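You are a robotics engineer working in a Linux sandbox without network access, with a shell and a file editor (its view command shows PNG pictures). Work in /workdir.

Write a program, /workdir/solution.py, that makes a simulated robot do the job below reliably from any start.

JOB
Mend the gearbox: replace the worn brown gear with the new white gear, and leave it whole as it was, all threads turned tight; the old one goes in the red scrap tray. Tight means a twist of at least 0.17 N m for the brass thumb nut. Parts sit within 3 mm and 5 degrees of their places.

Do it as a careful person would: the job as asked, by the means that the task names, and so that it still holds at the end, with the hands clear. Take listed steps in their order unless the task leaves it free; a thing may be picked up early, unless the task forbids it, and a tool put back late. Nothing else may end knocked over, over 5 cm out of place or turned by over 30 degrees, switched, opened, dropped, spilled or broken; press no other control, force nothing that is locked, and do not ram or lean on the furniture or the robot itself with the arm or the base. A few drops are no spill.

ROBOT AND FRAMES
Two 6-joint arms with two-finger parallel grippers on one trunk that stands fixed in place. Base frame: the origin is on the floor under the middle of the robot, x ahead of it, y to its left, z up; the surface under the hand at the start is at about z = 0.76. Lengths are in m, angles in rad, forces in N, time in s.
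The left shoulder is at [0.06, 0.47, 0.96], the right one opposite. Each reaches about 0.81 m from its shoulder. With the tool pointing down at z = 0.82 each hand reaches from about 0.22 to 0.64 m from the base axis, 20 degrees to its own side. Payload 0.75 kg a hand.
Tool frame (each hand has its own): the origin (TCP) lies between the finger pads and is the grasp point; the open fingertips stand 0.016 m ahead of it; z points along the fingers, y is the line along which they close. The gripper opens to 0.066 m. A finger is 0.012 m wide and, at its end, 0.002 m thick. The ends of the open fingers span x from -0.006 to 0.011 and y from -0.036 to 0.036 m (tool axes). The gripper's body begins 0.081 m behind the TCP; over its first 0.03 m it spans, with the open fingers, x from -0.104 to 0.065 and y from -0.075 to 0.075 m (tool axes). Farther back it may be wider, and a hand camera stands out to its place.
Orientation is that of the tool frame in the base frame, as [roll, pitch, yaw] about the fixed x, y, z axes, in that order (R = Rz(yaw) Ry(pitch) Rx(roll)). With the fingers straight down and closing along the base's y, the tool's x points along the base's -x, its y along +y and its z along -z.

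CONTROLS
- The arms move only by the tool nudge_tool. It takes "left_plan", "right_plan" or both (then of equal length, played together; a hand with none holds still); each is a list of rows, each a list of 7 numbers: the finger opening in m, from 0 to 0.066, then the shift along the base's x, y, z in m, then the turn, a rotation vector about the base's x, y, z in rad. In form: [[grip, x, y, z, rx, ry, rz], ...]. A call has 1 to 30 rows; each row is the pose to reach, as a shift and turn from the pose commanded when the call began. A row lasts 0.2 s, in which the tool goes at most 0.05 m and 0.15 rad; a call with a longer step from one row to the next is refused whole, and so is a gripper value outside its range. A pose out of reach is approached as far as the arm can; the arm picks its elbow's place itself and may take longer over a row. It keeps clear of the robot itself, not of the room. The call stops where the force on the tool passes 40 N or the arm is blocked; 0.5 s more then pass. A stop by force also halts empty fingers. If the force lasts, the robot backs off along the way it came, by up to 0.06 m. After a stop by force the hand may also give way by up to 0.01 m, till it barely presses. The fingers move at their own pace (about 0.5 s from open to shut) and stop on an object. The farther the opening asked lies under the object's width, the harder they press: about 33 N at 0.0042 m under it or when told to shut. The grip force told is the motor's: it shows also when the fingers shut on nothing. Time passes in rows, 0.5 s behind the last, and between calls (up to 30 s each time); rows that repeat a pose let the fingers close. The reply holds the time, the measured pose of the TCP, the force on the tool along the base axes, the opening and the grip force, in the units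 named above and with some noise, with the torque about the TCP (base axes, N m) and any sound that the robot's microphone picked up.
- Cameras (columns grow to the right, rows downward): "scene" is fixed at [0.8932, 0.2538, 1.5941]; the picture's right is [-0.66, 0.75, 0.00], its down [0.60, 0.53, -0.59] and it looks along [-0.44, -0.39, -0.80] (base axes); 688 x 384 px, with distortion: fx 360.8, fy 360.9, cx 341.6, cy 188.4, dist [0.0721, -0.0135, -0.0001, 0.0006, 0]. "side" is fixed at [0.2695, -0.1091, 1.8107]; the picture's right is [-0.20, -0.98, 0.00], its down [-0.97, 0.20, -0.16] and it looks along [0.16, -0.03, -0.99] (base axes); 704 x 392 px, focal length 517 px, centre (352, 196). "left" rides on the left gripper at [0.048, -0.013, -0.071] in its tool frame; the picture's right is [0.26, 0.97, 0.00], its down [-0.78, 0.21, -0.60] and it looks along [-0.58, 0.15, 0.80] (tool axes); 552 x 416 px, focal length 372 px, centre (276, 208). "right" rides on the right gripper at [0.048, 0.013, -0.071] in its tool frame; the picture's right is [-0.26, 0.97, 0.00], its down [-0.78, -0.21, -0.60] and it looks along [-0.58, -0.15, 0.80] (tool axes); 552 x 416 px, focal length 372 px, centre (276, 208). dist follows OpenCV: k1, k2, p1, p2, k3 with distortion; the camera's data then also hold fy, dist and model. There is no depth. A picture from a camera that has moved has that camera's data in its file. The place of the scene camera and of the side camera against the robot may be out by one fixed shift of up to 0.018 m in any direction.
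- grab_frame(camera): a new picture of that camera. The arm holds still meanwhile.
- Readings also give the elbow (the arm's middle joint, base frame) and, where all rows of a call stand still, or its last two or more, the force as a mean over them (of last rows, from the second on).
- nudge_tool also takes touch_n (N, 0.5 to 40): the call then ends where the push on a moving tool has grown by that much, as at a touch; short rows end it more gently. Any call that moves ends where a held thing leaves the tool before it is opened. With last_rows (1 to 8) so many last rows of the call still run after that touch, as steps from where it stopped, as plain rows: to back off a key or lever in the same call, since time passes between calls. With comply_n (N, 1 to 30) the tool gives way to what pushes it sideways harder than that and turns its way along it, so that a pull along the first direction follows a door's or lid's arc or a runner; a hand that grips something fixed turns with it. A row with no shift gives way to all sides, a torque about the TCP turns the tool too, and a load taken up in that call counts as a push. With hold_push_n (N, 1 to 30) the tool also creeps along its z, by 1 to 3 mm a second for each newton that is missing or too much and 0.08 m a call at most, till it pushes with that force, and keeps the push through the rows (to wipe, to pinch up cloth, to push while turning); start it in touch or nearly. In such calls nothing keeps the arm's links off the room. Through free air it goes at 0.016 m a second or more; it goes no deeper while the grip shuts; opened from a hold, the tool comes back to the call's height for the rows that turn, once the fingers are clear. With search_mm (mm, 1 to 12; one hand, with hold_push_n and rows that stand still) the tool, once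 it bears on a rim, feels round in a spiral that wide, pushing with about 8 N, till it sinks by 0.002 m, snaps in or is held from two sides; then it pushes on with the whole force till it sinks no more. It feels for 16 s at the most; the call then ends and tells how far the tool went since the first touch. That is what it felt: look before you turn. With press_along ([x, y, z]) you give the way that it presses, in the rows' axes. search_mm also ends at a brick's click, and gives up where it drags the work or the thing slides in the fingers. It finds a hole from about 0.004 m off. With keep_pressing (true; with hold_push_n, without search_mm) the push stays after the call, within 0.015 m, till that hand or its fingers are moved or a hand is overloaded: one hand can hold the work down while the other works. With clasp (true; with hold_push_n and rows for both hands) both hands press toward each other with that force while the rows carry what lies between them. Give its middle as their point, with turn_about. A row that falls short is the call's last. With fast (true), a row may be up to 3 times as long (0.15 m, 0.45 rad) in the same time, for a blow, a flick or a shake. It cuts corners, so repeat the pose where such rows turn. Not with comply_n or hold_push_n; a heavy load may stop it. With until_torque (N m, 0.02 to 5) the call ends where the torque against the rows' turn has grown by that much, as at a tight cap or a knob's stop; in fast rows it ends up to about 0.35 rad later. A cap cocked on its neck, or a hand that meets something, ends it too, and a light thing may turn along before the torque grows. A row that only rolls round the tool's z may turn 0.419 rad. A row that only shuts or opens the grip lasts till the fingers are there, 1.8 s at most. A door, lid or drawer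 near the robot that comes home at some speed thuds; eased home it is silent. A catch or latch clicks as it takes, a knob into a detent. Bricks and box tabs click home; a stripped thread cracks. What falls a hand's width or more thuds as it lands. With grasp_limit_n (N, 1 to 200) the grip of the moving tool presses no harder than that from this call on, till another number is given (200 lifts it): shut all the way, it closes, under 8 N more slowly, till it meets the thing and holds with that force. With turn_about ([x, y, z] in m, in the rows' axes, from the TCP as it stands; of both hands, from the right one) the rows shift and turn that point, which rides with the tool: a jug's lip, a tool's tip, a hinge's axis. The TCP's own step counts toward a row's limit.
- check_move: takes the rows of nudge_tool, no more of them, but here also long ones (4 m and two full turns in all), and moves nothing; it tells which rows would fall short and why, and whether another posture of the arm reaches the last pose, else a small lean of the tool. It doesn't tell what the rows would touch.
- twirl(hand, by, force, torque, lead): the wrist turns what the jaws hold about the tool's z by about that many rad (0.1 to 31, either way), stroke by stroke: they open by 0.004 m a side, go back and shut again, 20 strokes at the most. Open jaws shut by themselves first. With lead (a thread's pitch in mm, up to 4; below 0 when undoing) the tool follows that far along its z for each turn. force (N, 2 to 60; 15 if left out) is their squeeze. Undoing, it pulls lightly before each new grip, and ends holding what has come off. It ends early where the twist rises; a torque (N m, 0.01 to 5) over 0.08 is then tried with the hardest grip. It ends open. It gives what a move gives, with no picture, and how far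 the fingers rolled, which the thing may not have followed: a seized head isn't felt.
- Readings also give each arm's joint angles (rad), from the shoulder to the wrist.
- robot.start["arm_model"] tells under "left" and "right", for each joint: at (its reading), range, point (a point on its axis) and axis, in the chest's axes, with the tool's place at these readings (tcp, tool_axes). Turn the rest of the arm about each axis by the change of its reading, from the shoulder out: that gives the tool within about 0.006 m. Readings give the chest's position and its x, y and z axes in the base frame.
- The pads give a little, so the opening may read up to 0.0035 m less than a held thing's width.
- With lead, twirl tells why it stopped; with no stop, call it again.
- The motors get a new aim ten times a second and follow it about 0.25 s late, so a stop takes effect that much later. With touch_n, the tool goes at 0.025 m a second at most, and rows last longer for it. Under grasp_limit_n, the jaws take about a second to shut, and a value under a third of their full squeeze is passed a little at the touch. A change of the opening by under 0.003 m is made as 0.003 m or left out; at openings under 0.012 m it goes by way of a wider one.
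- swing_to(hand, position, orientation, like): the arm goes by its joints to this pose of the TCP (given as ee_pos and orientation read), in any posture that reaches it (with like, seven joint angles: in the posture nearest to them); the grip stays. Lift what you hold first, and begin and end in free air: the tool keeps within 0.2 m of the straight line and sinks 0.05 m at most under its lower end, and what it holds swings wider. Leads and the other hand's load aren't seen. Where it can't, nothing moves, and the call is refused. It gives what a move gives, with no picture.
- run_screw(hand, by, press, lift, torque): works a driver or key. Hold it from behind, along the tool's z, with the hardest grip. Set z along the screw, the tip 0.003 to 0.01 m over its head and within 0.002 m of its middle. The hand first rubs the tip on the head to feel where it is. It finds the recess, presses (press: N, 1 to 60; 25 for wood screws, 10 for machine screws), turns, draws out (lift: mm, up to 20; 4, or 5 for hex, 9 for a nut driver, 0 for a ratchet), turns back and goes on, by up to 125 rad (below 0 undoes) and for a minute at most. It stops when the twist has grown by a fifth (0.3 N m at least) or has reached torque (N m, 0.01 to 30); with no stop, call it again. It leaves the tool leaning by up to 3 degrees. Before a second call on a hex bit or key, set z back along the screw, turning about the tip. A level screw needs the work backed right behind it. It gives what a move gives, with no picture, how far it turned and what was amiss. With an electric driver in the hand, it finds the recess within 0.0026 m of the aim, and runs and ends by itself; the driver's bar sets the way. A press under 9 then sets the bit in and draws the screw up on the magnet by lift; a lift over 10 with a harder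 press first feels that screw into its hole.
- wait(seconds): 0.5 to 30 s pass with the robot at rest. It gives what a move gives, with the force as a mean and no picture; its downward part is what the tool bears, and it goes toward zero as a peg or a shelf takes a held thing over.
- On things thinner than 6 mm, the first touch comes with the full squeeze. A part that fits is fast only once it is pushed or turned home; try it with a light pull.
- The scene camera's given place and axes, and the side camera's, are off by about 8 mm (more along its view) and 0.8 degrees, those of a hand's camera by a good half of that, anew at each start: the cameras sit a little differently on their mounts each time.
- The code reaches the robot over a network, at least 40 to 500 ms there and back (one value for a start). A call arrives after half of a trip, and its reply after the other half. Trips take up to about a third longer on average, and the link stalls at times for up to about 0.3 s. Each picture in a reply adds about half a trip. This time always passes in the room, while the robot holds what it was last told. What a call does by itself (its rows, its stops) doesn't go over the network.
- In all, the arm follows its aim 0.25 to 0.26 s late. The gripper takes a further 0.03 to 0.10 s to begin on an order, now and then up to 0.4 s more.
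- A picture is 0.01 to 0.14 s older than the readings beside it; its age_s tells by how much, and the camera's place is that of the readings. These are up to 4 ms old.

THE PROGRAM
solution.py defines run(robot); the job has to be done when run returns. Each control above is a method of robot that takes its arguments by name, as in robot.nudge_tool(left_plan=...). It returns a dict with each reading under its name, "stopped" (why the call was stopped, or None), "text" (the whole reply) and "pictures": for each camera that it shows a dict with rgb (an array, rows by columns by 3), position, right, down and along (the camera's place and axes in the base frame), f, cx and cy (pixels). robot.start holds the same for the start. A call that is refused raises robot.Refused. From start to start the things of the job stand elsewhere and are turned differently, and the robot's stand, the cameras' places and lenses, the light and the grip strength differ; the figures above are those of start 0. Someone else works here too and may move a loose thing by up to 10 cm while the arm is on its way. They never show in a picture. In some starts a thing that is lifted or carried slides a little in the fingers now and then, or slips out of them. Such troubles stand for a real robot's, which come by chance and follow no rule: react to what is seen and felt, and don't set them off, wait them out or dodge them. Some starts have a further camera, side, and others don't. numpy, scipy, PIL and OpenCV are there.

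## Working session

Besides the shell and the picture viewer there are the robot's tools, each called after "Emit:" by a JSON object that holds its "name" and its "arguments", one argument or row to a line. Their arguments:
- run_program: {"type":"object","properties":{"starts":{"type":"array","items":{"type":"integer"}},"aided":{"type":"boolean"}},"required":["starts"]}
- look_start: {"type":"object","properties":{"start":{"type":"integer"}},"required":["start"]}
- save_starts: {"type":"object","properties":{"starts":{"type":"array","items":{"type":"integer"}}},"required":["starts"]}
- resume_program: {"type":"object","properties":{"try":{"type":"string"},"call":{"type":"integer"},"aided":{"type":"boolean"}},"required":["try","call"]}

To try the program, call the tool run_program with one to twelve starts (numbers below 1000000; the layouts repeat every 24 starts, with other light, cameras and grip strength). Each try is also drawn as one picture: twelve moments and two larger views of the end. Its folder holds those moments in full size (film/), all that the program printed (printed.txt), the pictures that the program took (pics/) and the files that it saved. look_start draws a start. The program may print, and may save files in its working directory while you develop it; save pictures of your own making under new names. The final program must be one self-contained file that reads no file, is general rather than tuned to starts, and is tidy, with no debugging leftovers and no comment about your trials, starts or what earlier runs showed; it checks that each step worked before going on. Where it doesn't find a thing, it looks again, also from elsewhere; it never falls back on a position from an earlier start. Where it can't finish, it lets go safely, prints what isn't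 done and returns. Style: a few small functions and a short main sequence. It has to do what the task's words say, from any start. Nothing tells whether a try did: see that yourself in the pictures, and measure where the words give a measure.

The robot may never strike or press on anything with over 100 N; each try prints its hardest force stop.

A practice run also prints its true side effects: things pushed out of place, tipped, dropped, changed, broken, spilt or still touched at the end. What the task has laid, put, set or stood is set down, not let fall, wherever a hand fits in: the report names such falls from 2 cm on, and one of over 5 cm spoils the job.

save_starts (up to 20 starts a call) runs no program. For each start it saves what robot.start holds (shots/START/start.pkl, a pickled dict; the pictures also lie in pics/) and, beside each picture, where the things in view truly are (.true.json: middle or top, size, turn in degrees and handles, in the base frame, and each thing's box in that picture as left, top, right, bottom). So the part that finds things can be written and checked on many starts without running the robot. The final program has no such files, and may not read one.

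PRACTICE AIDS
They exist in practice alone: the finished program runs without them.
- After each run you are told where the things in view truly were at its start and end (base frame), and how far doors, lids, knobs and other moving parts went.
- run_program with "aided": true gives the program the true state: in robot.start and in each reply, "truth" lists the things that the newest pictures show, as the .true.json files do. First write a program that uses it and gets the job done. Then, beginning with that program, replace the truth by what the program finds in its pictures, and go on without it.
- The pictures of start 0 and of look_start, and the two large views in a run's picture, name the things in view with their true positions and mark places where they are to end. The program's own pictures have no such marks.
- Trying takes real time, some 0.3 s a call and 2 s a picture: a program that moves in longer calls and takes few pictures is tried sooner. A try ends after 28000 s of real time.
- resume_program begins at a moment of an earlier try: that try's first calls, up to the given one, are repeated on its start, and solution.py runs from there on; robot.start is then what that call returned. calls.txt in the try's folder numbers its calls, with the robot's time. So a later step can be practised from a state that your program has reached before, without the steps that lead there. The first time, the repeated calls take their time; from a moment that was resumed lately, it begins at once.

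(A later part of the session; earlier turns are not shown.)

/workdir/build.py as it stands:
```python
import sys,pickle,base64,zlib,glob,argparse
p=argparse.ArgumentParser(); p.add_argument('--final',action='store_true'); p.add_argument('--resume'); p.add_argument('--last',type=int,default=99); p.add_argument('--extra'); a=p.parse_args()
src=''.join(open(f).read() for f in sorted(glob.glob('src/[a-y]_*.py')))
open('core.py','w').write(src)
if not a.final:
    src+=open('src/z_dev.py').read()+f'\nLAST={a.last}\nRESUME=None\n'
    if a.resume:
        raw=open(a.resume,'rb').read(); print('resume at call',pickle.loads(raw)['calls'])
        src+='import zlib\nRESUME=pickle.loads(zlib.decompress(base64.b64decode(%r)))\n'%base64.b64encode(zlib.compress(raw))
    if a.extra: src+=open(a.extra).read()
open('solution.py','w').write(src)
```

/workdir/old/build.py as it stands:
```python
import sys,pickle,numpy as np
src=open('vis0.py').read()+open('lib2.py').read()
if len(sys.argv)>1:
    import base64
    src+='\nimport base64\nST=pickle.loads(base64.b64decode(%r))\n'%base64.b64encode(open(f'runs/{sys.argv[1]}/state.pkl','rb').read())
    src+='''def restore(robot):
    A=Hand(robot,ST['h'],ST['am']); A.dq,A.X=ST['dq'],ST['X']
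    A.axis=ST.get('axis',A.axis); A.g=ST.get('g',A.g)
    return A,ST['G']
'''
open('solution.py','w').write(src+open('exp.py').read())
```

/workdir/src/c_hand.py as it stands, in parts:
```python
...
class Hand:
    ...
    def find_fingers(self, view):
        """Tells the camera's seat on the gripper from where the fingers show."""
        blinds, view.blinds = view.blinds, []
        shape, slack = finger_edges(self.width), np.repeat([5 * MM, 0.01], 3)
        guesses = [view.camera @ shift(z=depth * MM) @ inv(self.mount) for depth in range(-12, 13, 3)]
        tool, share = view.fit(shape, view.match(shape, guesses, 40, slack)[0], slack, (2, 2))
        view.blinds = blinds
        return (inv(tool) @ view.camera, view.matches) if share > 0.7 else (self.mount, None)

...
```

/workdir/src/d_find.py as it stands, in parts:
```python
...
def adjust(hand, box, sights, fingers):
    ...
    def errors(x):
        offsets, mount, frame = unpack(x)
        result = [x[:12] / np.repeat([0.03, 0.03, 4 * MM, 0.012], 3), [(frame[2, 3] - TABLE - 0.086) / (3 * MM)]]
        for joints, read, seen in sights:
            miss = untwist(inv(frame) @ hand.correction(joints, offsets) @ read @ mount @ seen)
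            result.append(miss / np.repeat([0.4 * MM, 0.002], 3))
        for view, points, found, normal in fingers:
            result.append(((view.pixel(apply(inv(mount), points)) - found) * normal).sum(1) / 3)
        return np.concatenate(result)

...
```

```bash
cd /workdir && cat src/e_job.py src/z_dev.py
```

```text
# ---------------------------------------------------------------- the job

class Job:
    """The steps of the repair. One hand does the work; the other only brings things within its reach."""

    def __init__(self, robot):
        self.hands = [Hand(robot, "right"), Hand(robot, "left")]
        self.box = Gearbox()
        self.chart = self.tray = self.origin = None

    @property
    def hand(self):
        return self.hands[0]

    def prepare(self):
        """Finds the gearbox, gives the work to the nearer hand and charts the table."""
        for hand in self.hands:
            hand.swing(hand.facing((0.3, 0.52 * hand.sign, 1.03)))
            hand.mount = hand.find_fingers(hand.look())[0]
        finder = find_gearbox(self.hands, self.box)
        self.hands.sort(key=lambda hand: self.farthest_nut(hand, self.box.pose))
        calibrate(hand_over(finder, self.hand), self.box)
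        self.origin = self.box.pose
        self.chart = survey(self.hand, self.box)
        self.tray = red_square(self.chart, self.chart.wood())
        if self.tray is None:
            self.tray = find_tray(self.hand, self.box, self.chart.wood(), apply(self.box.pose, (0.12, -0.15, -0.086)))

    # ------------------------------------------------------------ choosing places and grips

    def farthest_nut(self, hand, frame):
        return max(hand.radius(apply(frame, (nut.x, 0, 0))) for nut in self.box.nuts)

    def effort(self, hand, target):
        """How awkward a pose of the tool is."""
        ridge = apply(inv(target), self.box.ridge())
        body = (ridge[:, 2] < -0.07) & (abs(ridge[:, 0] + 0.02) < 0.1) & (abs(ridge[:, 1]) < 0.09)
        x, y, z = untwist(inv(hand.facing(target[:3, 3])) @ target)[3:]
        return 40 * max(0, hand.stretch(target) - 0.545) + 0.15 * abs(z) + 0.5 * np.hypot(x, y) + 5 * body.any()

    def easiest(self, hand, targets):
        return min(targets, key=lambda target: self.effort(hand, target))

    def along_box(self):
        """The roll, on a fitted part, that sets the jaws across the gearbox."""
        seat = self.box.on_pin(self.box.knob, 0.05)
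        return min((0, np.pi), key=lambda roll: abs(
            untwist(inv(self.hand.facing(seat[:3, 3])) @ seat @ self.box.cover.grasp(roll))[5]))

    def plate_cells(self, frame, margin):
        local = apply(inv(frame), self.chart.points)[..., :2] / MM
        return (abs(local - [62, 16]) < np.array([138, 60]) + margin / MM).all(-1)

    def free_spot(self, part, helper=None):
        """A bare place on the table where a part can be set down and picked up again."""
        points, hand = self.chart.points, self.hand
        mask = self.chart.bare() & ~self.plate_cells(self.box.pose, 0.005)
        mask &= norm(points[..., :2] - self.tray[:2], axis=-1) > 0.07
        for other in self.box.parts:
            if other is not part and other.pose is not None and not other.fitted:
                mask &= norm(points[..., :2] - other.pose[:2, 3], axis=-1) > (0.07 if other.shape is COVER else 0.025)
        spare = self.chart.room(mask) - (0.07 if part.shape is COVER else 0.025)
        ridge = norm(points[..., None, :2] - self.box.ridge()[:, :2], axis=-1).min(-1)
        cost = (30 * np.maximum(0, 0.008 - spare) - 3 * np.minimum(spare, 0.03) + 5 * np.maximum(0, 0.15 - ridge)
                + 10 * np.maximum(0, abs(hand.radius(points) - 0.39) - 0.13) + 0.3 * ridge)
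        if helper:
            cost += 4 * np.maximum(0, helper.radius(points) - 0.54)
        return points.reshape(-1, 3)[cost.argmin()]

    # ------------------------------------------------------------ moving the plate

    def working_place(self):
        """Where the plate can be slid so that the hand reaches both nuts from straight above."""
        room = self.chart.room(self.chart.bare() | self.plate_cells(self.box.pose, 0.016))
        border = apply(self.box.pose, contour(oblong(-76, 200, -45, 76), 0, 10)[:, :3])

        def cost(way):
            tight = min(room[self.chart.cell(border[:, :2] + way * k / 3)].min() for k in (1, 2, 3))
            beyond = self.farthest_nut(self.hand, shift(*way) @ self.box.pose) - 0.527
            return 10 * max(0, beyond) + norm(way) + 50 * max(0, 0.012 - tight) - 2 * min(tight, 0.02)

        steps = np.arange(-0.15, 0.151, 0.01)
        return shift(*min((np.array([x, y]) for x in steps for y in steps), key=cost)) @ self.box.pose

    def draw_near(self):
        goal = self.working_place()
        if self.slide(goal):
            calibrate(self.hand, self.box)

    def put_back(self):
        self.slide(self.origin)
        if norm(gap(self.box.pose @ shift(0.062, 0.016), self.origin @ shift(0.062, 0.016))[:2]) > 0.04:
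            raise Setback("the motor's plate is not back in its place")

    def slide(self, goal):
        """Slides the plate, by the screwed-down cover, and tells whether it had to."""
        hand, box = self.hand, self.box
        for k in range(5):
            self.inspect()
            spot = shift(0.03 * np.sign(apply(inv(box.pose), hand.shoulder)[0]))
            way = gap(box.pose @ spot, goal @ spot)[:3] * [1, 1, 0]
            if norm(way) < 0.013:
                break
            grasps = [spot @ shift(z=box.cover.seat - 0.004) @ box.cover.grasp(self.along_box(), lean)
                      for lean in np.arange(-0.4, 0.41, 0.1)]
            grasp = min(grasps, key=lambda g: sum(self.effort(hand, at @ g) + 10 * hand.stretch(at @ g)
                                                  for at in (box.pose, goal)))
            self.close_in(box.cover, lambda view: self.sighted(view) @ grasp, box.pose @ grasp, 2.5 * MM, 3 * MM)
            hand.grip(0)
            box.pose = shift(*self.drag(way)) @ box.pose
            hand.grip(0.066)
            hand.line(shift(z=0.03) @ hand.tool)
        return k > 0

    def drag(self, way):
        """Pulls what the hand grips by a way, easing its weight, and gives how far it came."""
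        hand, start = self.hand, self.hand.tool[:3, 3]
        sent, lift = np.zeros(3), np.array([0, 0, 0.014])
        for _ in range(20):
            left = (way + start - hand.tool[:3, 3]) * [1, 1, 0]
            if left @ way < 0.004 * norm(way):
                break
            step = left * min(0.8, 0.016 / norm(left)) + (0 if sent.any() else lift)
            sent = sent + step
            if hand.send(ramp(STILL, np.r_[step, 0, 0, 0], 0.005) + [np.r_[step, 0, 0, 0]]):
                sent = hand.tool[:3, 3] - start
                break
        back = np.r_[hand.tool[:3, 3] - start - sent, 0, 0, 0]
        hand.send(ramp(STILL, back, 0.01) + [back])
        return (hand.tool[:3, 3] - start) * [1, 1, 0]

    # ------------------------------------------------------------ looking

    def inspect(self):
        """Makes sure where the gearbox is, from well above it."""
        hand, box = self.hand, self.box
        hand.opening = hand.opening if hand.part else 0.066
        view = hand.look_at(box.pose[:3, 3], 0.2)
        for found, share in (view.track(box.shape(), box.pose, UPRIGHT, 80), (None, None)):
            found, share = (found, share) if found is not None else spot_gearbox(view, box)
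            if share > 0.58:
                box.pose = level(found)
                return
        find_gearbox([hand], box, [box.pose[:3, 3]])

    def sighted(self, view, unsure=None):
        if not sight(view, self.box, unsure):
            raise Setback("the gearbox is not where it was")
        return self.box.pose

    def check_hold(self, hand, view):
        """Measures how the held part sits in the fingers, and screens it off in the picture."""
        slack = np.array([2 * MM] * 3 + [0.004, 0.004, 0.05])
        guess = hand.tool @ hand.hold
        found, share = view.fit(hand.part.shape, guess, slack, (4, 3, 2, 2))
        if share < 0.6:
            guesses = [hand.tool @ shift(z=0.012) @ turn(y=a) @ shift(z=-0.012) @ hand.hold for a in (0, -0.25, 0.25)]
            found, share = max((found, share + 0.1), view.match(hand.part.shape, guesses, 40), key=lambda fit: fit[1])
        if share > 0.5:
            hand.hold = inv(hand.tool) @ found
        local = inv(hand.mount) @ hand.hold
        view.blinds = view.blinds + [planes @ inv(local) - [0, 0, 0, 2.5 * MM] for planes in hand.part.shape.solids]

    # ------------------------------------------------------------ taking and laying down

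    def close_in(self, part, measure, target, sideways, upward, hand=None):
        """Brings the open fingers around a part; measure(view) gives the pose wanted."""
        hand = hand or self.hand
        hand.opening = part.opening
        hand.travel(target @ shift(z=-0.05))
        target = measure(hand.look())
        hand.settle(target @ shift(z=-0.022))
        return hand.servo(measure(hand.look()), lambda: measure(hand.look()), sideways, upward, again=True)

    def seize(self, hand, part, found):
        hand.grip(0)
        if abs(hand.width - part.width) > 3 * MM:
            raise Setback(f"the fingers missed the {part.name}")
        hand.part, hand.hold = part, inv(hand.tool) @ found
        hand.hold[1, 3] = 0
        self.check_hold(hand, hand.look())

    def let_go(self, hand):
        part, part.pose = hand.part, hand.tool @ hand.hold
        hand.part = None
        hand.grip(min(0.066, part.opening + (0 if part.fitted else 0.01)))
        return part

    def pick(self, hand, part, grasp, slack):
        def measure(view):
            found, share = view.track(part.shape, part.pose, slack, 50)
            if share < 0.45:
                raise Setback(f"the {part.name} is not where it was")
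            part.pose = level(found) if slack is UPRIGHT else found
            return part.pose @ grasp

        self.close_in(part, measure, part.pose @ grasp, 1.8 * MM, 1.2 * MM, hand)
        self.seize(hand, part, part.pose)
        hand.line(shift(z=0.02) @ hand.tool)

    def set_down(self, hand, place):
        """Lowers the held part until it stands on something, and lets it go."""
        target = self.easiest(hand, [shift(*place) @ turn(z=a) @ inv(hand.hold) for a in np.arange(36) * np.pi / 18])
        hand.travel(shift(z=0.028) @ target)
        self.check_hold(hand, hand.look())
        for _ in range(3):
            hand.go(shift(z=-0.016) @ target, step=0.004, touch_n=5)
            if (hand.tool @ hand.hold)[2, 3] < place[2] + (0.006 if hand is self.hand else 0.012):
                break
        else:
            raise Setback(f"something is in the {hand.part.name}'s way")
        part = self.let_go(hand)
        hand.line(hand.tool @ shift(z=-0.04))
        found, share = hand.look().track(part.shape, level(part.pose))
        part.pose = level(found if share > 0.45 else part.pose)

    def stage(self, part):
        """Finds a loose part and, where need be, stands it upright within the working hand's reach."""
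        finder = find_part(self.hands, self.box, part)
        if tilt(part.pose) < 0.15 and self.hand.radius(part.pose[:3, 3]) < 0.535:
            hand_over(finder, self.hand)
            return
        options = []
        for hand in self.hands:
            spot = self.free_spot(part, None if hand is self.hand else hand)
            for lean in np.arange(-0.6, 0.61, 0.15):
                end = min(self.effort(hand, shift(*spot) @ part.grasp(a, lean)) for a in np.arange(24) * np.pi / 12)
                options += [(end + abs(lean) + self.effort(hand, part.pose @ grasp), hand, grasp, spot)
                            for grasp in (part.grasp(a, lean) for a in np.arange(24) * np.pi / 12)]
        _, hand, grasp, spot = min(options, key=lambda option: option[0])
        self.pick(hand_over(finder, hand), part, grasp, FREE)
        self.set_down(hand, spot)
        hand_over(hand, self.hand)

    def fetch(self, part):
        """Gets a part into the working hand, from the gearbox or from the table."""
        if self.hand.part is part:
            return
        if part.fitted:
            self.unscrew(part) if part.shape is NUT else self.pull_off(part)
            return
        rolls = [self.along_box()] if part.shape is COVER else np.arange(24) * np.pi / 12
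        grasp = min((part.grasp(a) for a in rolls), key=lambda g: self.effort(self.hand, part.pose @ g))
        self.pick(self.hand, part, grasp, UPRIGHT)

    # ------------------------------------------------------------ taking apart

    def pull_off(self, part):
        hand, box = self.hand, self.box
        grasp = shift(part.x, 0, part.seat) @ part.grasp(self.along_box())
        self.inspect()
        self.close_in(part, lambda view: self.sighted(view) @ grasp, box.pose @ grasp, 1.2 * MM, 1.2 * MM)
        seat = box.on_pin(part, part.seat)
        self.seize(hand, part, seat)
        part.fitted = False
        clear = box.on_pin(part, 0.038)[2, 3]
        for _ in range(3):
            hand.line(shift(z=clear - seat[2, 3]) @ box.pose @ grasp)
            if (hand.tool @ hand.hold)[2, 3] > clear - 0.005:
                return
        raise Setback(f"the {part.name} doesn't come off")

    def over_nut(self, nut, roll):
        """Gives a function that measures a nut on its stud and tells the pose for gripping it."""
        def measure(view):
            self.sighted(view, nut)
            guess = self.box.on_pin(nut, nut.rise)
            found, share = view.track(NUT, guess, np.array([1 * MM, 1 * MM, 5 * MM, 0.003, 0.003, 0.003]), 15)
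            if share < 0.4:
                raise Setback("the thumb nut is not on its stud")
            nut.rise = found[2, 3] - self.box.pose[2, 3]
            return self.hand.facing(apply(self.box.on_pin(nut, nut.rise), nut.grasp()[:3, 3])) @ turn(z=roll)
        return measure

    def recentre(self, measure):
        hand = self.hand
        target = measure(hand.look())
        miss = gap(hand.tool, target)
        if norm(miss[:2]) > 2 * MM or abs(miss[2]) > 2.5 * MM:
            hand.servo(target, lambda: measure(hand.look()), 1.6 * MM, 2 * MM)
            hand.relax()

    def stroke(self, nut, angle, **options):
        """Grips, turns, opens and turns back."""
        rows = self.hand.rolling(angle)
        shut, opened = [STILL] + rows + rows[-1:], rows[::-1] + [STILL] * 2
        self.hand.opening = nut.opening
        return self.hand.send(shut + opened, [0] * len(shut) + [nut.opening] * len(opened), **options)

    def unscrew(self, nut):
        hand, box = self.hand, self.box
        nut.rise = 0.0
        measure = self.over_nut(nut, SWEEP / 2)
        self.inspect()
        target = hand.facing(apply(box.on_pin(nut, 0), nut.grasp()[:3, 3])) @ turn(z=SWEEP / 2)
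        hand.swing(shift(z=0.07) @ target)
        self.close_in(nut, measure, target, 1.5 * MM, 1.5 * MM)
        hand.relax()
        for _ in range(16):
            before = nut.rise
            self.stroke(nut, -SWEEP)
            self.recentre(measure)
            if nut.rise > 4 * MM and nut.rise - before < 0.45 * MM and self.lift_nut(nut):
                return
        raise Setback("the thumb nut doesn't come off")

    def lift_nut(self, nut):
        hand = self.hand
        self.seize(hand, nut, self.box.on_pin(nut, nut.rise))
        start = hand.tool
        hand.line(shift(z=0.008) @ start)
        if hand.tool[2, 3] < start[2, 3] + 0.004:
            hand.line(start)
            self.let_go(hand)
            hand.relax()
            return False
        nut.fitted = False
        hand.line(shift(z=0.025) @ start)
        return True

    def take_off(self, part):
        self.fetch(part)
        self.set_down(self.hand, self.free_spot(part))

    def scrap(self, part):
        hand = self.hand
        if hand.part is None:
            hand.opening = 0.066
            self.tray = find_tray(hand, self.box, self.chart.wood(), self.tray)
        self.fetch(part)
        self.set_down(hand, np.r_[self.tray[:2], TABLE + 0.004])
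        hand.opening = 0.066
        self.tray = find_tray(hand, self.box, self.chart.wood(), self.tray)
        if norm(part.pose[:2, 3] - self.tray[:2]) > 0.04:
            raise Setback("the worn gear is not in the tray")

    # ------------------------------------------------------------ putting together

    def over_pin(self, part, z):
        """The tool's pose that has the held part on its pin's axis, at a height in the gearbox."""
        frame, hold = self.box.on_pin(part, z), self.hand.hold
        if part.shape is not COVER:
            frame = frame @ turn(z=heading(frame @ part.grasp(self.along_box())) - heading(frame @ inv(hold)))
        return frame @ inv(hold)

    def height(self, part):
        return (inv(self.box.pose) @ self.hand.tool @ self.hand.hold)[2, 3]

    def thread_on(self, part):
        """Gets the held part's bore over the tip of its pin."""
        hand, hover = self.hand, part.tip + 3.5 * MM

        def measure():
            view = hand.look()
            self.check_hold(hand, view)
            if part.shape is not COVER:
                self.sighted(view)
            return self.over_pin(part, hover)

        hand.travel(self.over_pin(part, 0.05))
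        if part.shape is NUT:
            hand.swing(self.over_pin(part, 0.05))
        for _ in range(3):
            hand.settle(shift(z=0.012) @ measure())
            hand.servo(measure(), measure, 0.6 * MM, 1.5 * MM, again=True)
            hand.line(self.over_pin(part, part.tip - 7 * MM), step=0.002)
            if self.height(part) > part.tip - 3 * MM:
                hand.send([STILL] * 2, hold_push_n=5, search_mm=5)
            off = norm(gap(hand.tool, self.over_pin(part, 0))[:2])
            if self.height(part) < part.tip - 3 * MM and off < 3 * MM:
                return
            hand.line(self.over_pin(part, part.tip + 0.018))
        raise Setback(f"the {part.name} doesn't go on")

    def press_home(self, part):
        hand = self.hand
        for wiggle in (0, 0.06, -0.06, 0.12):
            hand.line(self.over_pin(part, part.seat - 3 * MM) @ turn(z=wiggle))
            if self.height(part) < part.seat + 1.3 * MM:
                return
            if part.shape is COVER:
                hand.send([STILL] * 2, hold_push_n=6, search_mm=3)
        raise Setback(f"the {part.name} doesn't go home")

    def confirm(self, part):
        """Lets go of a fitted part and looks whether it sits in its place."""
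        hand, box = self.hand, self.box
        part.fitted = True
        if hand.part:
            self.let_go(hand)
        hand.relax()
        hand.line(shift(z=0.04) @ hand.tool)
        view = hand.look()
        seat = self.sighted(view, None if part.shape is COVER else part) @ shift(part.x, 0, part.seat)
        guesses = [seat @ turn(z=a) for a in ((0, 0.07, 0.14) if part.shape is GEAR else (0,))]
        found, share = view.match(part.shape, guesses, 2, np.array([0.5 * MM, 0.5 * MM, 3 * MM, 0.003, 0.003, 0.05]))
        print("   CONFIRM", part.name, untwist(inv(seat) @ found)[:3] / MM, share)

    def screw_on(self, nut):
        hand, box = self.hand, self.box
        nut.rise, nut.fitted = self.height(nut), True
        rows = hand.rolling(SWEEP / 2 - hand.joints[5])
        hand.send(rows + rows[-1:], hold_push_n=4)
        self.let_go(hand)
        hand.relax()
        measure = self.over_nut(nut, -SWEEP / 2)
        for _ in range(24):
            rows = hand.rolling(-SWEEP / 2 - hand.joints[5])
            hand.send(rows + rows[-1:])
            self.recentre(measure)
            print("   RISE", nut.rise / MM)
            if nut.rise > 1.4 * MM:
                self.stroke(nut, SWEEP, hold_push_n=4)
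                continue
            hand.grip(0)
            for _ in range(2):
                stop = hand.send(hand.rolling(SWEEP / 2, 0.1), until_torque=0.25)
                print("   TORQUE", hand.reading("torque"), hand.joints[5], stop)
                if stop:
                    break
            hand.grip(nut.opening)
            if stop:
                return
        raise Setback("the thumb nut doesn't tighten")

    def put_on(self, part):
        if part.shape is COVER:
            self.hand.travel(self.box.on_pin(part, 0.01) @ part.grasp(self.along_box()) @ shift(z=-0.02))
            self.sighted(self.hand.look())
        self.fetch(part)
        self.thread_on(part)
        self.screw_on(part) if part.shape is NUT else self.press_home(part)
        self.confirm(part)

    def withdraw(self):
        for hand in self.hands:
            hand.rest()


SWEEP = 5.39


def steps(job):
    box = job.box
    off = [box.knob, *box.nuts, box.cover, box.collar]
    return ([(job.prepare,), (job.draw_near,), (job.stage, box.new)]
            + [(job.take_off, part) for part in off] + [(job.scrap, box.worn)]
            + [(job.put_on, part) for part in [box.new] + off[::-1]] + [(job.put_back,), (job.withdraw,)])


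def run(robot):
    job = Job(robot)
    for step, *parts in steps(job):
        step(*parts)


# ================= DEV WRAPPER =================
import pickle, time, traceback, sys, base64
np.set_printoptions(precision=2, suppress=True, linewidth=170)
LOG = open('log.txt', 'w', buffering=1)
ST = dict(calls=0, pics=0, t=0.0, job=None, truth=None)
def log(*a): print('[%d p%d t%.0f]' % (ST['calls'], ST['pics'], ST['t']), *a, file=LOG)
_print = print
def print(*a, **k):
    if not k: log(*a)
    _print(*a, **k)
class Spy:
    def __init__(s, robot): s.robot = robot; s.start = robot.start; s.Refused = robot.Refused
    def __getattr__(s, name):
        def call(**kw):
            r = getattr(s.robot, name)(**kw); ST['calls'] += 1; ST['t'] = r.get('time', ST['t'])
            if name == 'grab_frame': ST['truth'] = r.get('truth')
            if r.get('stopped'): log('      STOP', r['stopped'][:150])
            snd = [l for l in r.get('text', '').split('\n') if 'sound' in l or 'heard' in l]
            if snd: log('      SOUND', snd)
            return r
        return call
def state(h):
    job = ST['job']; T = h.tool; inbox = job.box.pose is not None and norm(T[:2, 3] - job.box.pose[:2, 3]) < .075
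    L = inv(job.box.pose) @ T if inbox else T
    return '%s %s %s z%s F%s w%.1f' % (h.side[0], 'G' if inbox else 'W', np.round(L[:3, 3] * 1000, 1), np.round(np.degrees(L[:2, 2]), 1), h.reading('force'), h.width * 1000)
def trace(cls, name, show):
    f = getattr(cls, name)
    def g(s, *a, **k):
        r = f(s, *a, **k); m = show(s, r, *a, **k)
        if m: log(m)
        return r
    setattr(cls, name, g)
for n in ('line', 'settle'): trace(Hand, n, lambda s, r, T, *a, n=n, **k: '    %s miss %s %s' % (n, np.round(-gap(s.tool, T)[:3] * 1000, 1), state(s)))
trace(Hand, 'grip', lambda s, r, *a, **k: '    grip ' + state(s) + ' ff %.1f' % s.reading('finger_force'))
trace(Hand, 'send', lambda s, r, *a, **k: k and '    send %s %s M%s q6 %.2f' % (k, state(s), s.reading('torque'), s.joints[5]))
trace(Job, 'drag', lambda s, r, way: '    drag %s came %s %s' % (way * 1000, r * 1000, state(s.hand)))
trace(Job, 'check_hold', lambda s, r, h, v: '    hold %s tilt %s' % (h.hold[:3, 3] * 1000, np.degrees(h.hold[:2, 2])))
trace(Job, 'free_spot', lambda s, r, part, *a: '  spot %s %s' % (part.name, r * 1000))
trace(Job, 'working_place', lambda s, r: '  slide by %s -> %.3f' % (gap(s.box.pose, r)[:2] * 1000, s.farthest_nut(s.hand, r)))
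_look = Hand.look
def look(s):
    v = _look(s); ST['pics'] += 1; v.number = ST['pics']; v.marks = []
    job = ST['job']
    pickle.dump(dict(rgb=cv2.imencode('.png', v.rgb)[1], f=v.focal, camera=v.camera, tool=s.tool, mount=s.mount, width=s.width, side=s.side, truth=ST['truth'],
                     box=job.box.pose, fitted=[p.fitted for p in job.box.parts], part=s.part and s.part.name, hold=s.hold, call=ST['calls'], reply={k: x for k, x in s.reply.items() if k not in ('pictures', 'text', 'truth')}), open('v%03d.pkl' % v.number, 'wb'))
    return v
Hand.look = look
DEPTH = [0]
def shape_name(shape): return {id(globals()[k]): k for k in ('GEAR', 'COLLAR', 'NUT', 'KNOB', 'COVER')}.get(id(shape), 'box' if shape.posts else 'fingers')
def overlay(v, shape, P, share):
    if not hasattr(v, 'im'): v.im = cv2.resize(v.rgb[:, :, ::-1], None, fx=1.5, fy=1.5, interpolation=cv2.INTER_CUBIC); v.n = 0
    for u in v.edges(shape, inv(v.camera) @ P)[1]: cv2.circle(v.im, tuple((((u + .5) * 1.5 - .5) * 16).astype(int)), 12, (0, 255, 0) if share > .55 else (255, 0, 255), -1, cv2.LINE_AA, 4)
    v.n += 1; cv2.putText(v.im, '%s %.2f' % (shape_name(shape), share), (5, 610 - 22 * v.n), 0, .7, (0, 255, 255), 2); cv2.imwrite('o%03d.jpg' % v.number, v.im)
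def outer(name):
    f = getattr(View, name)
    def g(s, shape, *a, **k):
        DEPTH[0] += 1
        try: r = f(s, shape, *a, **k)
        finally: DEPTH[0] -= 1
        if not DEPTH[0]:
            overlay(s, shape, *r); log('      %s %s %.2f at %s tilt %.1f yaw %.1f' % (name, shape_name(shape), r[1], np.round(r[0][:3, 3] * 1000, 1), np.degrees(tilt(r[0])), np.degrees(heading(r[0]))))
        return r
    setattr(View, name, g)
for n in ('fit', 'match', 'track'): outer(n)
def chart_picture(job):
    c = job.chart
    with np.errstate(all='ignore'): im = np.nan_to_num(np.nanmedian(c.layers, 0)).clip(0, 255).astype(np.uint8)[:, :, ::-1].copy()
    for b in cv2.findContours(c.bare(), cv2.RETR_LIST, cv2.CHAIN_APPROX_NONE)[0]: im[b[:, 0, 1], b[:, 0, 0]] = (0, 255, 0)
    for P in [job.box.pose]: im[c.cell(apply(P, contour(PLATE, 0)[:, :3]))] = (255, 255, 0)
    for p in [p.pose[:3, 3] for p in job.box.parts if p.pose is not None and not p.fitted] + [job.tray]: cv2.circle(im, tuple(int(k) for k in c.cell(p)[::-1]), 4, (255, 0, 255), 1)
    cv2.imwrite('chart.png', im[::-1, ::-1])
def dump(job, k):
    hs = [(h.robot, h.reply) for h in job.hands]
    def plain(o): return {a: b for a, b in o.__dict__.items() if a not in ('robot', 'reply', 'shape', 'part')}
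    pickle.dump(dict(step=k, calls=ST['calls'], hands=[dict(plain(h), part=h.part and job.box.parts.index(h.part)) for h in job.hands], parts=[plain(p) for p in job.box.parts], box=job.box.pose,
                     job={a: b for a, b in job.__dict__.items() if a not in ('hands', 'box', 'chart')}, chart=job.chart and job.chart.layers.astype(np.float16)), open('state%02d.pkl' % k, 'wb'))
def restore(robot, d):
    robot.start = dict(robot.start, arm_model={h['side']: h['model'] for h in d['hands']})
    job = Job(robot); job.hands.sort(key=lambda h: h.side != d['hands'][0]['side'])
    for p, x in zip(job.box.parts, d['parts']): p.pose, p.fitted = x['pose'], x['fitted']
    for h, x in zip(job.hands, d['hands']): h.__dict__.update(x); h.part = None if x['part'] is None else job.box.parts[x['part']]
    job.box.pose = d['box']; job.__dict__.update(d['job'])
    if d['chart'] is not None: job.chart = Chart(); job.chart.layers = d['chart'].astype(np.float32)
    ST['calls'] = d['calls']
    return job
def run(robot):
    import warnings; warnings.simplefilter('ignore'); cv2.setNumThreads(1)
    robot = Spy(robot); t0 = time.time()
    job = restore(robot, RESUME) if RESUME else Job(robot); ST['job'] = job
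    try:
        for k, (step, *parts) in enumerate(steps(job)):
            if k < (RESUME['step'] if RESUME else 0): continue
            if k >= LAST: break
            dump(job, k); log('STEP', k, step.__name__, *[p.name for p in parts], 'real %.0f cpu %.0f' % (time.time() - t0, time.process_time()))
            (job.attempt if hasattr(job, 'attempt') else lambda f, *a: f(*a))(step, *parts)
            if job.chart: chart_picture(job)
            if k < 2: log('  offsets', np.degrees(job.hand.offsets), 'mount', job.hand.mount[:3, 3] * 1000, 'box', job.box.pose[:3, 3] * 1000, np.degrees(heading(job.box.pose)), 'tray', job.tray)
        print('DONE real %.0f' % (time.time() - t0))
    except Exception as e:
        log(traceback.format_exc()); print('FAILED in step', k, repr(e))
```

View /workdir/start0/pics/000_scene.png

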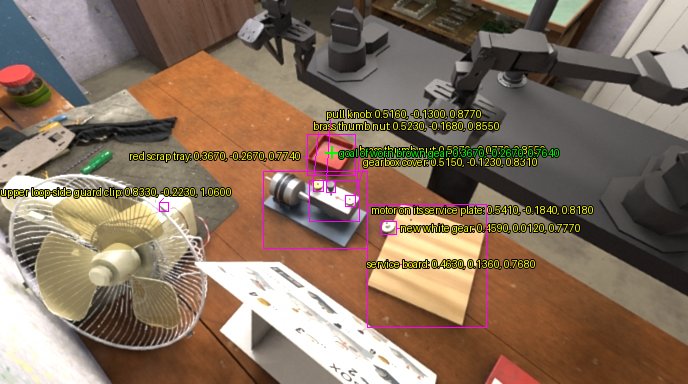

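```bash
cd /workdir && sed -i 's/range(-12, 13, 3)/range(-15, 16, 3)/' src/c_hand.py && sed -i 's/np.repeat(\[0.03, 0.03, 4 \* MM, 0.012\], 3)/np.repeat([0.03, 0.03, 6 * MM, 0.012], 3)/' src/d_find.py && python build.py --last 3 && python /tmp/lay2.py | head -40
```

```text
0 [ 0.515 -0.123] -80.0 R 0.553 0.569 0.595 L 0.789 0.755 0.707 gear [0.459 0.012 0.777] 26 0.63 0.61 tray [0.367, -0.267, 0.774]
1 [0.466 0.09 ] -79.0 R 0.661 0.686 0.724 L 0.594 0.563 0.52 gear [0.473 0.279 0.779] 0 0.86 0.46 tray [0.323, -0.037, 0.774]
2 [ 0.487 -0.147] -102.0 R 0.502 0.529 0.571 L 0.783 0.756 0.72 gear [0.37  0.162 0.779] 0 0.7 0.44 tray [0.323, -0.223, 0.774]
3 [ 0.479 -0.059] -85.0 R 0.559 0.582 0.617 L 0.714 0.682 0.637 gear [0.412 0.195 0.779] 0 0.75 0.45 tray [0.32, -0.096, 0.774]
4 [0.46  0.153] -87.0 R 0.704 0.734 0.778 L 0.542 0.516 0.481 gear [0.299 0.371 0.779] 0 0.87 0.26 tray [0.326, 0.011, 0.774]
5 [ 0.484 -0.069] -100.0 R 0.547 0.577 0.621 L 0.717 0.691 0.656 gear [0.397 0.061 0.776] 20 0.63 0.53 tray [0.309, -0.219, 0.774]
6 [ 0.459 -0.029] -81.0 R 0.567 0.59 0.625 L 0.679 0.646 0.599 gear [0.442 0.189 0.779] 0 0.76 0.47 tray [0.313, -0.139, 0.774]
7 [0.491 0.145] -93.0 R 0.712 0.744 0.79 L 0.567 0.544 0.515 gear [0.388 0.429 0.779] 0 0.96 0.33 tray [0.308, 0.101, 0.774]
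8 [ 0.488 -0.141] -85.0 R 0.517 0.536 0.566 L 0.786 0.753 0.707 gear [0.419 0.053 0.779] 0 0.63 0.55 tray [0.333, -0.294, 0.774]
9 [ 0.469 -0.064] -85.0 R 0.548 0.571 0.607 L 0.712 0.679 0.634 gear [0.306 0.103 0.779] 0 0.62 0.44 tray [0.306, -0.233, 0.774]
10 [ 0.464 -0.137] -85.0 R 0.499 0.519 0.551 L 0.77 0.736 0.689 gear [0.367 0.104 0.779] 0 0.65 0.48 tray [0.329, -0.236, 0.774]
11 [ 0.476 -0.084] -87.0 R 0.539 0.562 0.598 L 0.731 0.699 0.655 gear [0.321 0.156 0.779] 0 0.68 0.41 tray [0.338, -0.197, 0.774]
12 [ 0.455 -0.161] -89.0 R 0.475 0.497 0.53 L 0.784 0.751 0.705 gear [0.406 0.092 0.779] 0 0.66 0.51 tray [0.332, -0.271, 0.774]
13 [ 0.485 -0.072] -91.0 R 0.551 0.577 0.615 L 0.725 0.695 0.654 gear [0.36  0.166 0.779] 0 0.7 0.43 tray [0.329, -0.214, 0.774]
14 [ 0.5   -0.156] -90.0 R 0.515 0.536 0.569 L 0.803 0.772 0.728 gear [0.422 0.098 0.779] 0 0.67 0.52 tray [0.354, -0.227, 0.774]
15 [ 0.538 -0.143] -100.0 R 0.548 0.574 0.612 L 0.809 0.783 0.747 gear [0.339 0.099 0.779] 0 0.63 0.46 tray [0.382, -0.256, 0.774]
16 [ 0.49  -0.104] -88.0 R 0.537 0.56 0.594 L 0.755 0.724 0.68 gear [0.446 0.109 0.779] 0 0.7 0.53 tray [0.31, -0.186, 0.774]
17 [ 0.484 -0.139] -97.0 R 0.506 0.532 0.571 L 0.777 0.748 0.708 gear [0.3   0.041 0.779] 0 0.56 0.49 tray [0.31, -0.302, 0.774]
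18 [ 0.515 -0.089] -88.0 R 0.566 0.589 0.623 L 0.758 0.727 0.685 gear [0.408 0.127 0.779] 0 0.69 0.49 tray [0.371, -0.191, 0.774]
19 [0.493 0.161] -90.0 R 0.728 0.759 0.804 L 0.56 0.537 0.507 gear [0.369 0.363 0.779] 0 0.89 0.33 tray [0.337, -0.004, 0.774]
20 [ 0.477 -0.065] -98.0 R 0.546 0.575 0.618 L 0.711 0.684 0.647 gear [0.48  0.12  0.779] 0 0.72 0.55 tray [0.318, -0.195, 0.774]
21 [ 0.469 -0.056] -84.0 R 0.554 0.577 0.612 L 0.706 0.673 0.628 gear [0.35  0.236 0.779] 0 0.76 0.37 tray [0.321, -0.131, 0.774]
22 [0.455 0.08 ] -83.0 R 0.644 0.671 0.712 L 0.592 0.561 0.52 gear [0.29  0.351 0.779] 0 0.85 0.26 tray [0.305, 0.009, 0.774]
23 [ 0.479 -0.065] -98.0 R 0.547 0.576 0.62 L 0.712 0.685 0.648 gear [0.295 0.192 0.776] 21 0.7 0.36 tray [0.319, -0.143, 0.774]
['brass thumb nut', 'capacitor meter', 'gearbox cover', 'leaflet', 'motor on its service plate', 'new black capacitor', 'new white capacitor', 'new white gear', 'pull knob', 'quick-connect test block', 'red motor lead', 'red scrap tray', 'service board', 'test block lid', 'upper loop-side guard clip']
{'motor on its service plate': [{'name': 'motor on its service plate', 'centre': [0.488, -0.214, 0.818], 'size': [0.28, 0.12, 0.116], 'yaw': -102.0, 'tilt': 0, 'foot_top_z': [0.76, 0.876], 'box': [292, 140, 387, 241]}], 'new white gear': [{'name': 'new white gear', 'centre': [0.37, 0.162, 0.779], 'size': [0.035, 0.035, 0.021], 'yaw': 35.0, 'tilt': 0, 'foot_top_z': [0.769, 0.79], 'box': [318, 331, 339, 353]}], 'gearbox cover': [{'name': 'gearbox cover', 'centre': [0.487, -0.147, 0.831], 'size': [0.115, 0.056, 0.03], 'yaw': -102.0, 'tilt': 0, 'foot_top_z': [0.816, 0.846], 'box': [311, 171, 365, 215]}], 'brass thumb nut': [{'name': 'brass thumb nut', 'centre': [0.496, -0.102, 0.855], 'size': [0.025, 0.025, 0.019], 'yaw':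 -102.0, 'tilt': 0, 'foot_top_z': [0.846, 0.865], 'box': [319, 185, 332, 198]}, {'name': 'brass thumb nut', 'centre': [0.477, -0.192, 0.855], 'size': [0.025, 0.025, 0.019], 'yaw': -102.0, 'tilt': 0, 'foot_top_z': [0.846, 0.865], 'box': [346, 162, 357, 175]}], 'pull knob': [{'name': 'pull knob', 'centre': [0.485, -0.155, 0.877], 'size': [0.022, 0.022, 0.026], 'yaw': -102.0, 'tilt': 0, 'foot_top_z': [0.864, 0.89], 'box': [335, 163, 346, 178]}], 'red scrap tray': [{'name': 'red scrap tray', 'centre': [0.323, -0.223, 0.774], 'size': [0.11, 0.11, 0.028], 'yaw': -98.0, 'tilt': 0, 'foot_top_z': [0.76, 0.788], 'box': [388, 182, 434, 231]}], 'service board': [{'name': 'service board', 'centre': [0.408, 0.227, 0.768], 'size': [0.22, 0.25, 0.017], 'yaw': -84.0, 'tilt': 0, 'foot_top_z': [0.76, 0.777], 'box': [199, 298, 380, 392]}]}

0 - | servi [0.463, 0.136, 0.768] [0.22, 0.25, 0.017] -73.0 | upper [0.833, -0.223, 1.06] None None | - | - | -
1 leafl [0.723, 0.323, 0.893] [0.42, 0.193, 0.265] -85.0 | servi [0.412, 0.361, 0.768] [0.22, 0.25, 0.017] -71.0 | upper [0.783, 0.026, 1.06] None None | - | - | -
2 - | servi [0.408, 0.227, 0.768]  -84.0 | - | - | - | -
3 leafl [0.727, 0.242, 0.893]  -101.0 | servi [0.449, 0.286, 0.768]  -90.0 | - | - | red m [0.755, -0.197, 0.832]  None | -
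4 leafl [0.706, 0.244, 0.893]  -91.0 | servi [0.402, 0.415, 0.768]  -78.0 | - | - | - | -
5 - | servi [0.422, 0.18, 0.768]  -99.0 | - | - | - | -
6 leafl [0.722, 0.124, 0.893]  -91.0 | servi [0.427, 0.257, 0.768]  -105.0 | upper [0.783, -0.123, 1.06]  None | - | red m [0.755, -0.247, 0.832]  None | -
7 - | servi [0.412, 0.468, 0.768]  -91.0 | upper [0.783, 0.126, 1.06]  None | - | - | -
8 - | servi [0.438, 0.109, 0.768]  -90.0 | - | quick [0.58, 0.35, 0.781]  -90.0 | - | -
9 - | servi [0.412, 0.176, 0.768]  -84.0 | - | - | - | -
10 - | servi [0.401, 0.101, 0.768]  -75.0 | - | - | - | -
11 leafl [0.743, 0.081, 0.893]  -94.0 | servi [0.423, 0.175, 0.768]  -73.0 | upper [0.783, -0.173, 1.06]  None | - | - | -
12 - | servi [0.44, 0.104, 0.768]  -91.0 | upper [0.783, -0.273, 1.06]  None | - | - | -
```

Emit:
{"name": "run_program", "arguments": {
  "starts": [0,1,2,3],
  "aided": true
}}

```text
start 0: the program ran to its end; ended at 320 s after 183 calls; force stops 4, the hardest at 43 N; side effects: none; picture: runs/018_start0/film.png
truly, at the start (base frame, m): motor on its service plate middle [0.541, -0.184, 0.818], turned -80.0 degrees; new white gear middle [0.459, 0.012, 0.777], turned -117.0 degrees; gearbox cover middle [0.515, -0.123, 0.831], turned -80.0 degrees; brass thumb nut middle [0.507, -0.077, 0.855], turned -80.0 degrees; brass thumb nut middle [0.523, -0.168, 0.855], turned -80.0 degrees; pull knob middle [0.516, -0.13, 0.877], turned -80.0 degrees; red scrap tray top [0.367, -0.267, 0.764], turned -76.0 degrees; red scrap tray middle [0.367, -0.267, 0.774], turned -76.0 degrees; service board middle [0.463, 0.136, 0.768], turned -73.0 degrees; upper loop-side guard clip middle [0.833, -0.223, 1.06], turned to 80.0 degrees (shut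 0.0, open 80.0)
truly, at the end (base frame, m): motor on its service plate middle [0.516, -0.246, 0.818], turned -62.0 degrees; new white gear middle [0.416, -0.403, 0.77], turned -147.0 degrees; gearbox cover middle [0.472, -0.196, 0.831], turned -62.0 degrees; brass thumb nut middle [0.45, -0.155, 0.855], turned -62.0 degrees; brass thumb nut middle [0.494, -0.236, 0.855], turned -72.0 degrees; pull knob middle [0.475, -0.203, 0.877], turned -61.0 degrees; red scrap tray top [0.367, -0.267, 0.764], turned -76.0 degrees; red scrap tray middle [0.367, -0.267, 0.774], turned -76.0 degrees; taped splice middle [0.764, -0.457, 0.765], turned -90.0 degrees; new white capacitor middle [0.581, 0.637, 0.769], turned -70.0 degrees; red motor lead middle [0.805, -0.347, 0.832]; test block lid middle [0.622, 0.4, 0.79], turned to -0.0 degrees (shut 0.0, open 100.0); quick-connect test block middle [0.63, 0.4, 0.781], turned -90.0 degrees; meter test key middle [0.608, 0.75, 0.798], slid to -0.0 (shut 0.0, open 0.002)
truly, parts that move: upper loop-side guard clip turns from 0 (shut) to 80 (open) degrees: 80 at the start, 80 to 80 on the way, 80 at the end; test block lid turns from 0 (shut) to 100 (open) degrees: -0 at the start, -0 to -0 on the way, -0 at the end; meter test key slides from 0 (shut) to 2 (open) mm: -0 at the start, -0 to -0 on the way, -0 at the end; fan head turns from 0 (shut) to 35 (open) degrees: 0.1 at the start, 0.1 to 0.1 on the way, 0.1 at the end
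DONE real 511

start 1: the program ran to its end; ended at 194 s after 92 calls; force stops 0; side effects: none; picture: runs/018_start1/film.png
truly, at the start (base frame, m): motor on its service plate middle [0.493, 0.029, 0.818], turned -79.0 degrees; new white gear middle [0.473, 0.279, 0.779], turned 102.0 degrees; gearbox cover middle [0.466, 0.09, 0.831], turned -79.0 degrees; brass thumb nut middle [0.457, 0.135, 0.855], turned -79.0 degrees; brass thumb nut middle [0.475, 0.045, 0.855], turned -79.0 degrees; pull knob middle [0.467, 0.082, 0.877], turned -79.0 degrees; red scrap tray top [0.323, -0.037, 0.764], turned -82.0 degrees; red scrap tray middle [0.323, -0.037, 0.774], turned -82.0 degrees; service board middle [0.412, 0.361, 0.768], turned -71.0 degrees; leaflet middle [0.723, 0.323, 0.893], turned -85.0 degrees
truly, at the end (base frame, m): motor on its service plate middle [0.46, 0.071, 0.818], turned -74.0 degrees; new white gear middle [0.473, 0.279, 0.779], turned 102.0 degrees; gearbox cover middle [0.429, 0.129, 0.831], turned -75.0 degrees; brass thumb nut middle [0.416, 0.174, 0.855], turned -74.0 degrees; brass thumb nut middle [0.441, 0.085, 0.855], turned -74.0 degrees; pull knob middle [0.431, 0.122, 0.877], turned -74.0 degrees; red scrap tray top [0.323, -0.037, 0.764], turned -82.0 degrees; service board middle [0.412, 0.361, 0.768], turned -71.0 degrees; leaflet middle [0.723, 0.323, 0.893], turned -85.0 degrees; red scrap tray middle [0.323, -0.037, 0.774], turned -82.0 degrees; test block lid middle [0.572, 0.65, 0.79], turned to -0.0 degrees (shut 0.0, open 100.0); quick-connect test block middle [0.58, 0.65, 0.781], turned -90.0 degrees
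truly, parts that move: test block lid turns from 0 (shut) to 100 (open) degrees: -0 at the start, -0 to -0 on the way, -0 at the end; upper loop-side guard clip turns from 0 (shut) to 80 (open) degrees: 80 at the start, 80 to 80 on the way, 80 at the end; fan head turns from 0 (shut) to 35 (open) degrees: 0.1 at the start, 0.1 to 0.1 on the way, 0.1 at the end; lower loop-side guard clip turns from 0 (shut) to 80 (open) degrees: 80 at the start, 80 to 80 on the way, 80 at the end
DONE real 246

start 2: the program ran to its end; ended at 159 s after 95 calls; force stops 0; side effects: none; picture: runs/018_start2/film.png
truly, at the start (base frame, m): motor on its service plate middle [0.488, -0.214, 0.818], turned -102.0 degrees; new white gear middle [0.37, 0.162, 0.779], turned 35.0 degrees; gearbox cover middle [0.487, -0.147, 0.831], turned -102.0 degrees; brass thumb nut middle [0.496, -0.102, 0.855], turned -102.0 degrees; brass thumb nut middle [0.477, -0.192, 0.855], turned -102.0 degrees; pull knob middle [0.485, -0.155, 0.877], turned -102.0 degrees; red scrap tray top [0.323, -0.223, 0.764], turned -98.0 degrees; red scrap tray middle [0.323, -0.223, 0.774], turned -98.0 degrees; service board middle [0.408, 0.227, 0.768], turned -84.0 degrees
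truly, at the end (base frame, m): motor on its service plate middle [0.48, -0.275, 0.818], turned -90.0 degrees; new white gear middle [0.37, 0.162, 0.779], turned 35.0 degrees; gearbox cover middle [0.465, -0.21, 0.831], turned -90.0 degrees; brass thumb nut middle [0.465, -0.164, 0.855], turned -90.0 degrees; brass thumb nut middle [0.465, -0.256, 0.855], turned -90.0 degrees; pull knob middle [0.465, -0.218, 0.877], turned -90.0 degrees; red scrap tray top [0.323, -0.223, 0.764], turned -98.0 degrees; red motor lead middle [0.755, -0.297, 0.832]; upper loop-side guard clip middle [0.783, -0.174, 1.06], turned to 80.0 degrees (shut 0.0, open 80.0); fan head middle [0.819, -0.304, 0.861], turned to 0.1 degrees (shut 0.0, open 35.0); taped splice middle [0.714, -0.407, 0.765], turned -90.0 degrees; fan rotor middle [0.908, -0.245, 0.925], turned to -0.1 degrees (shut 0.0, open 360.0); lower loop-side guard clip middle [0.891, -0.078, 0.821], turned to 80.0 degrees (shut 0.0, open 80.0); leaflet middle [0.717, 0.079, 0.893], turned -94.0 degrees; yellow swing lead middle [0.797, -0.427, 0.773]; fan tilt joint middle [0.912, -0.347, 0.891], turned to -0.0 degrees (shut 0.0, open 25.0)
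truly, parts that move: test block lid turns from 0 (shut) to 100 (open) degrees: -0 at the start, -0 to -0 on the way, -0 at the end; meter test key slides from 0 (shut) to 2 (open) mm: -0 at the start, -0 to -0 on the way, -0 at the end; upper loop-side guard clip turns from 0 (shut) to 80 (open) degrees: 80 at the start, 80 to 80 on the way, 80 at the end; fan head turns from 0 (shut) to 35 (open) degrees: 0.1 at the start, 0.1 to 0.1 on the way, 0.1 at the end; fan rotor turns from 0 (shut) to 360 (open) degrees: -0.1 at the start, -0.1 to -0.1 on the way, -0.1 at the end; fan tilt joint turns from 0 (shut) to 25 (open) degrees: -0 at the start, -0 to -0 on the way, -0 at the end; lower loop-side guard clip turns from 0 (shut) to 80 (open) degrees: 80 at the start, 80 to 80 on the way, 80 at the end
FAILED in step 2 Setback('the new gear is not where it was')

start 3: the program ran to its end; ended at 275 s after 154 calls; force stops 0; side effects: none; picture: runs/018_start3/film.png
truly, at the start (base frame, m): motor on its service plate middle [0.499, -0.122, 0.818], turned -85.0 degrees; new white gear middle [0.412, 0.195, 0.779], turned 16.0 degrees; gearbox cover middle [0.479, -0.059, 0.831], turned -85.0 degrees; brass thumb nut middle [0.474, -0.013, 0.855], turned -85.0 degrees; brass thumb nut middle [0.483, -0.105, 0.855], turned -85.0 degrees; pull knob middle [0.479, -0.067, 0.877], turned -85.0 degrees; red scrap tray top [0.32, -0.096, 0.764], turned -86.0 degrees; red scrap tray middle [0.32, -0.096, 0.774], turned -86.0 degrees; service board middle [0.449, 0.286, 0.768], turned -90.0 degrees; red motor lead middle [0.755, -0.197, 0.832]; leaflet middle [0.727, 0.242, 0.893], turned -101.0 degrees
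truly, at the end (base frame, m): motor on its service plate middle [0.493, -0.196, 0.818], turned -63.0 degrees; new white gear middle [0.412, 0.195, 0.779], turned 16.0 degrees; gearbox cover middle [0.45, -0.146, 0.831], turned -63.0 degrees; brass thumb nut middle [0.429, -0.105, 0.855], turned -63.0 degrees; brass thumb nut middle [0.471, -0.187, 0.855], turned -63.0 degrees; pull knob middle [0.454, -0.153, 0.877], turned -63.0 degrees; red scrap tray top [0.303, -0.103, 0.764], turned -79.0 degrees; service board middle [0.449, 0.286, 0.768], turned -90.0 degrees; leaflet middle [0.727, 0.242, 0.893], turned -101.0 degrees; red scrap tray middle [0.303, -0.103, 0.774], turned -79.0 degrees; test block lid middle [0.573, 0.55, 0.79], turned to -0.0 degrees (shut 0.0, open 100.0); quick-connect test block middle [0.58, 0.55, 0.781], turned -90.0 degrees
truly, parts that move: test block lid turns from 0 (shut) to 100 (open) degrees: -0 at the start, -0 to -0 on the way, -0 at the end; upper loop-side guard clip turns from 0 (shut) to 80 (open) degrees: 80 at the start, 80 to 80 on the way, 80 at the end; fan head turns from 0 (shut) to 35 (open) degrees: 0.1 at the start, 0.1 to 0.1 on the way, 0.1 at the end
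FAILED in step 2 Setback('the new gear is not where it was')
```

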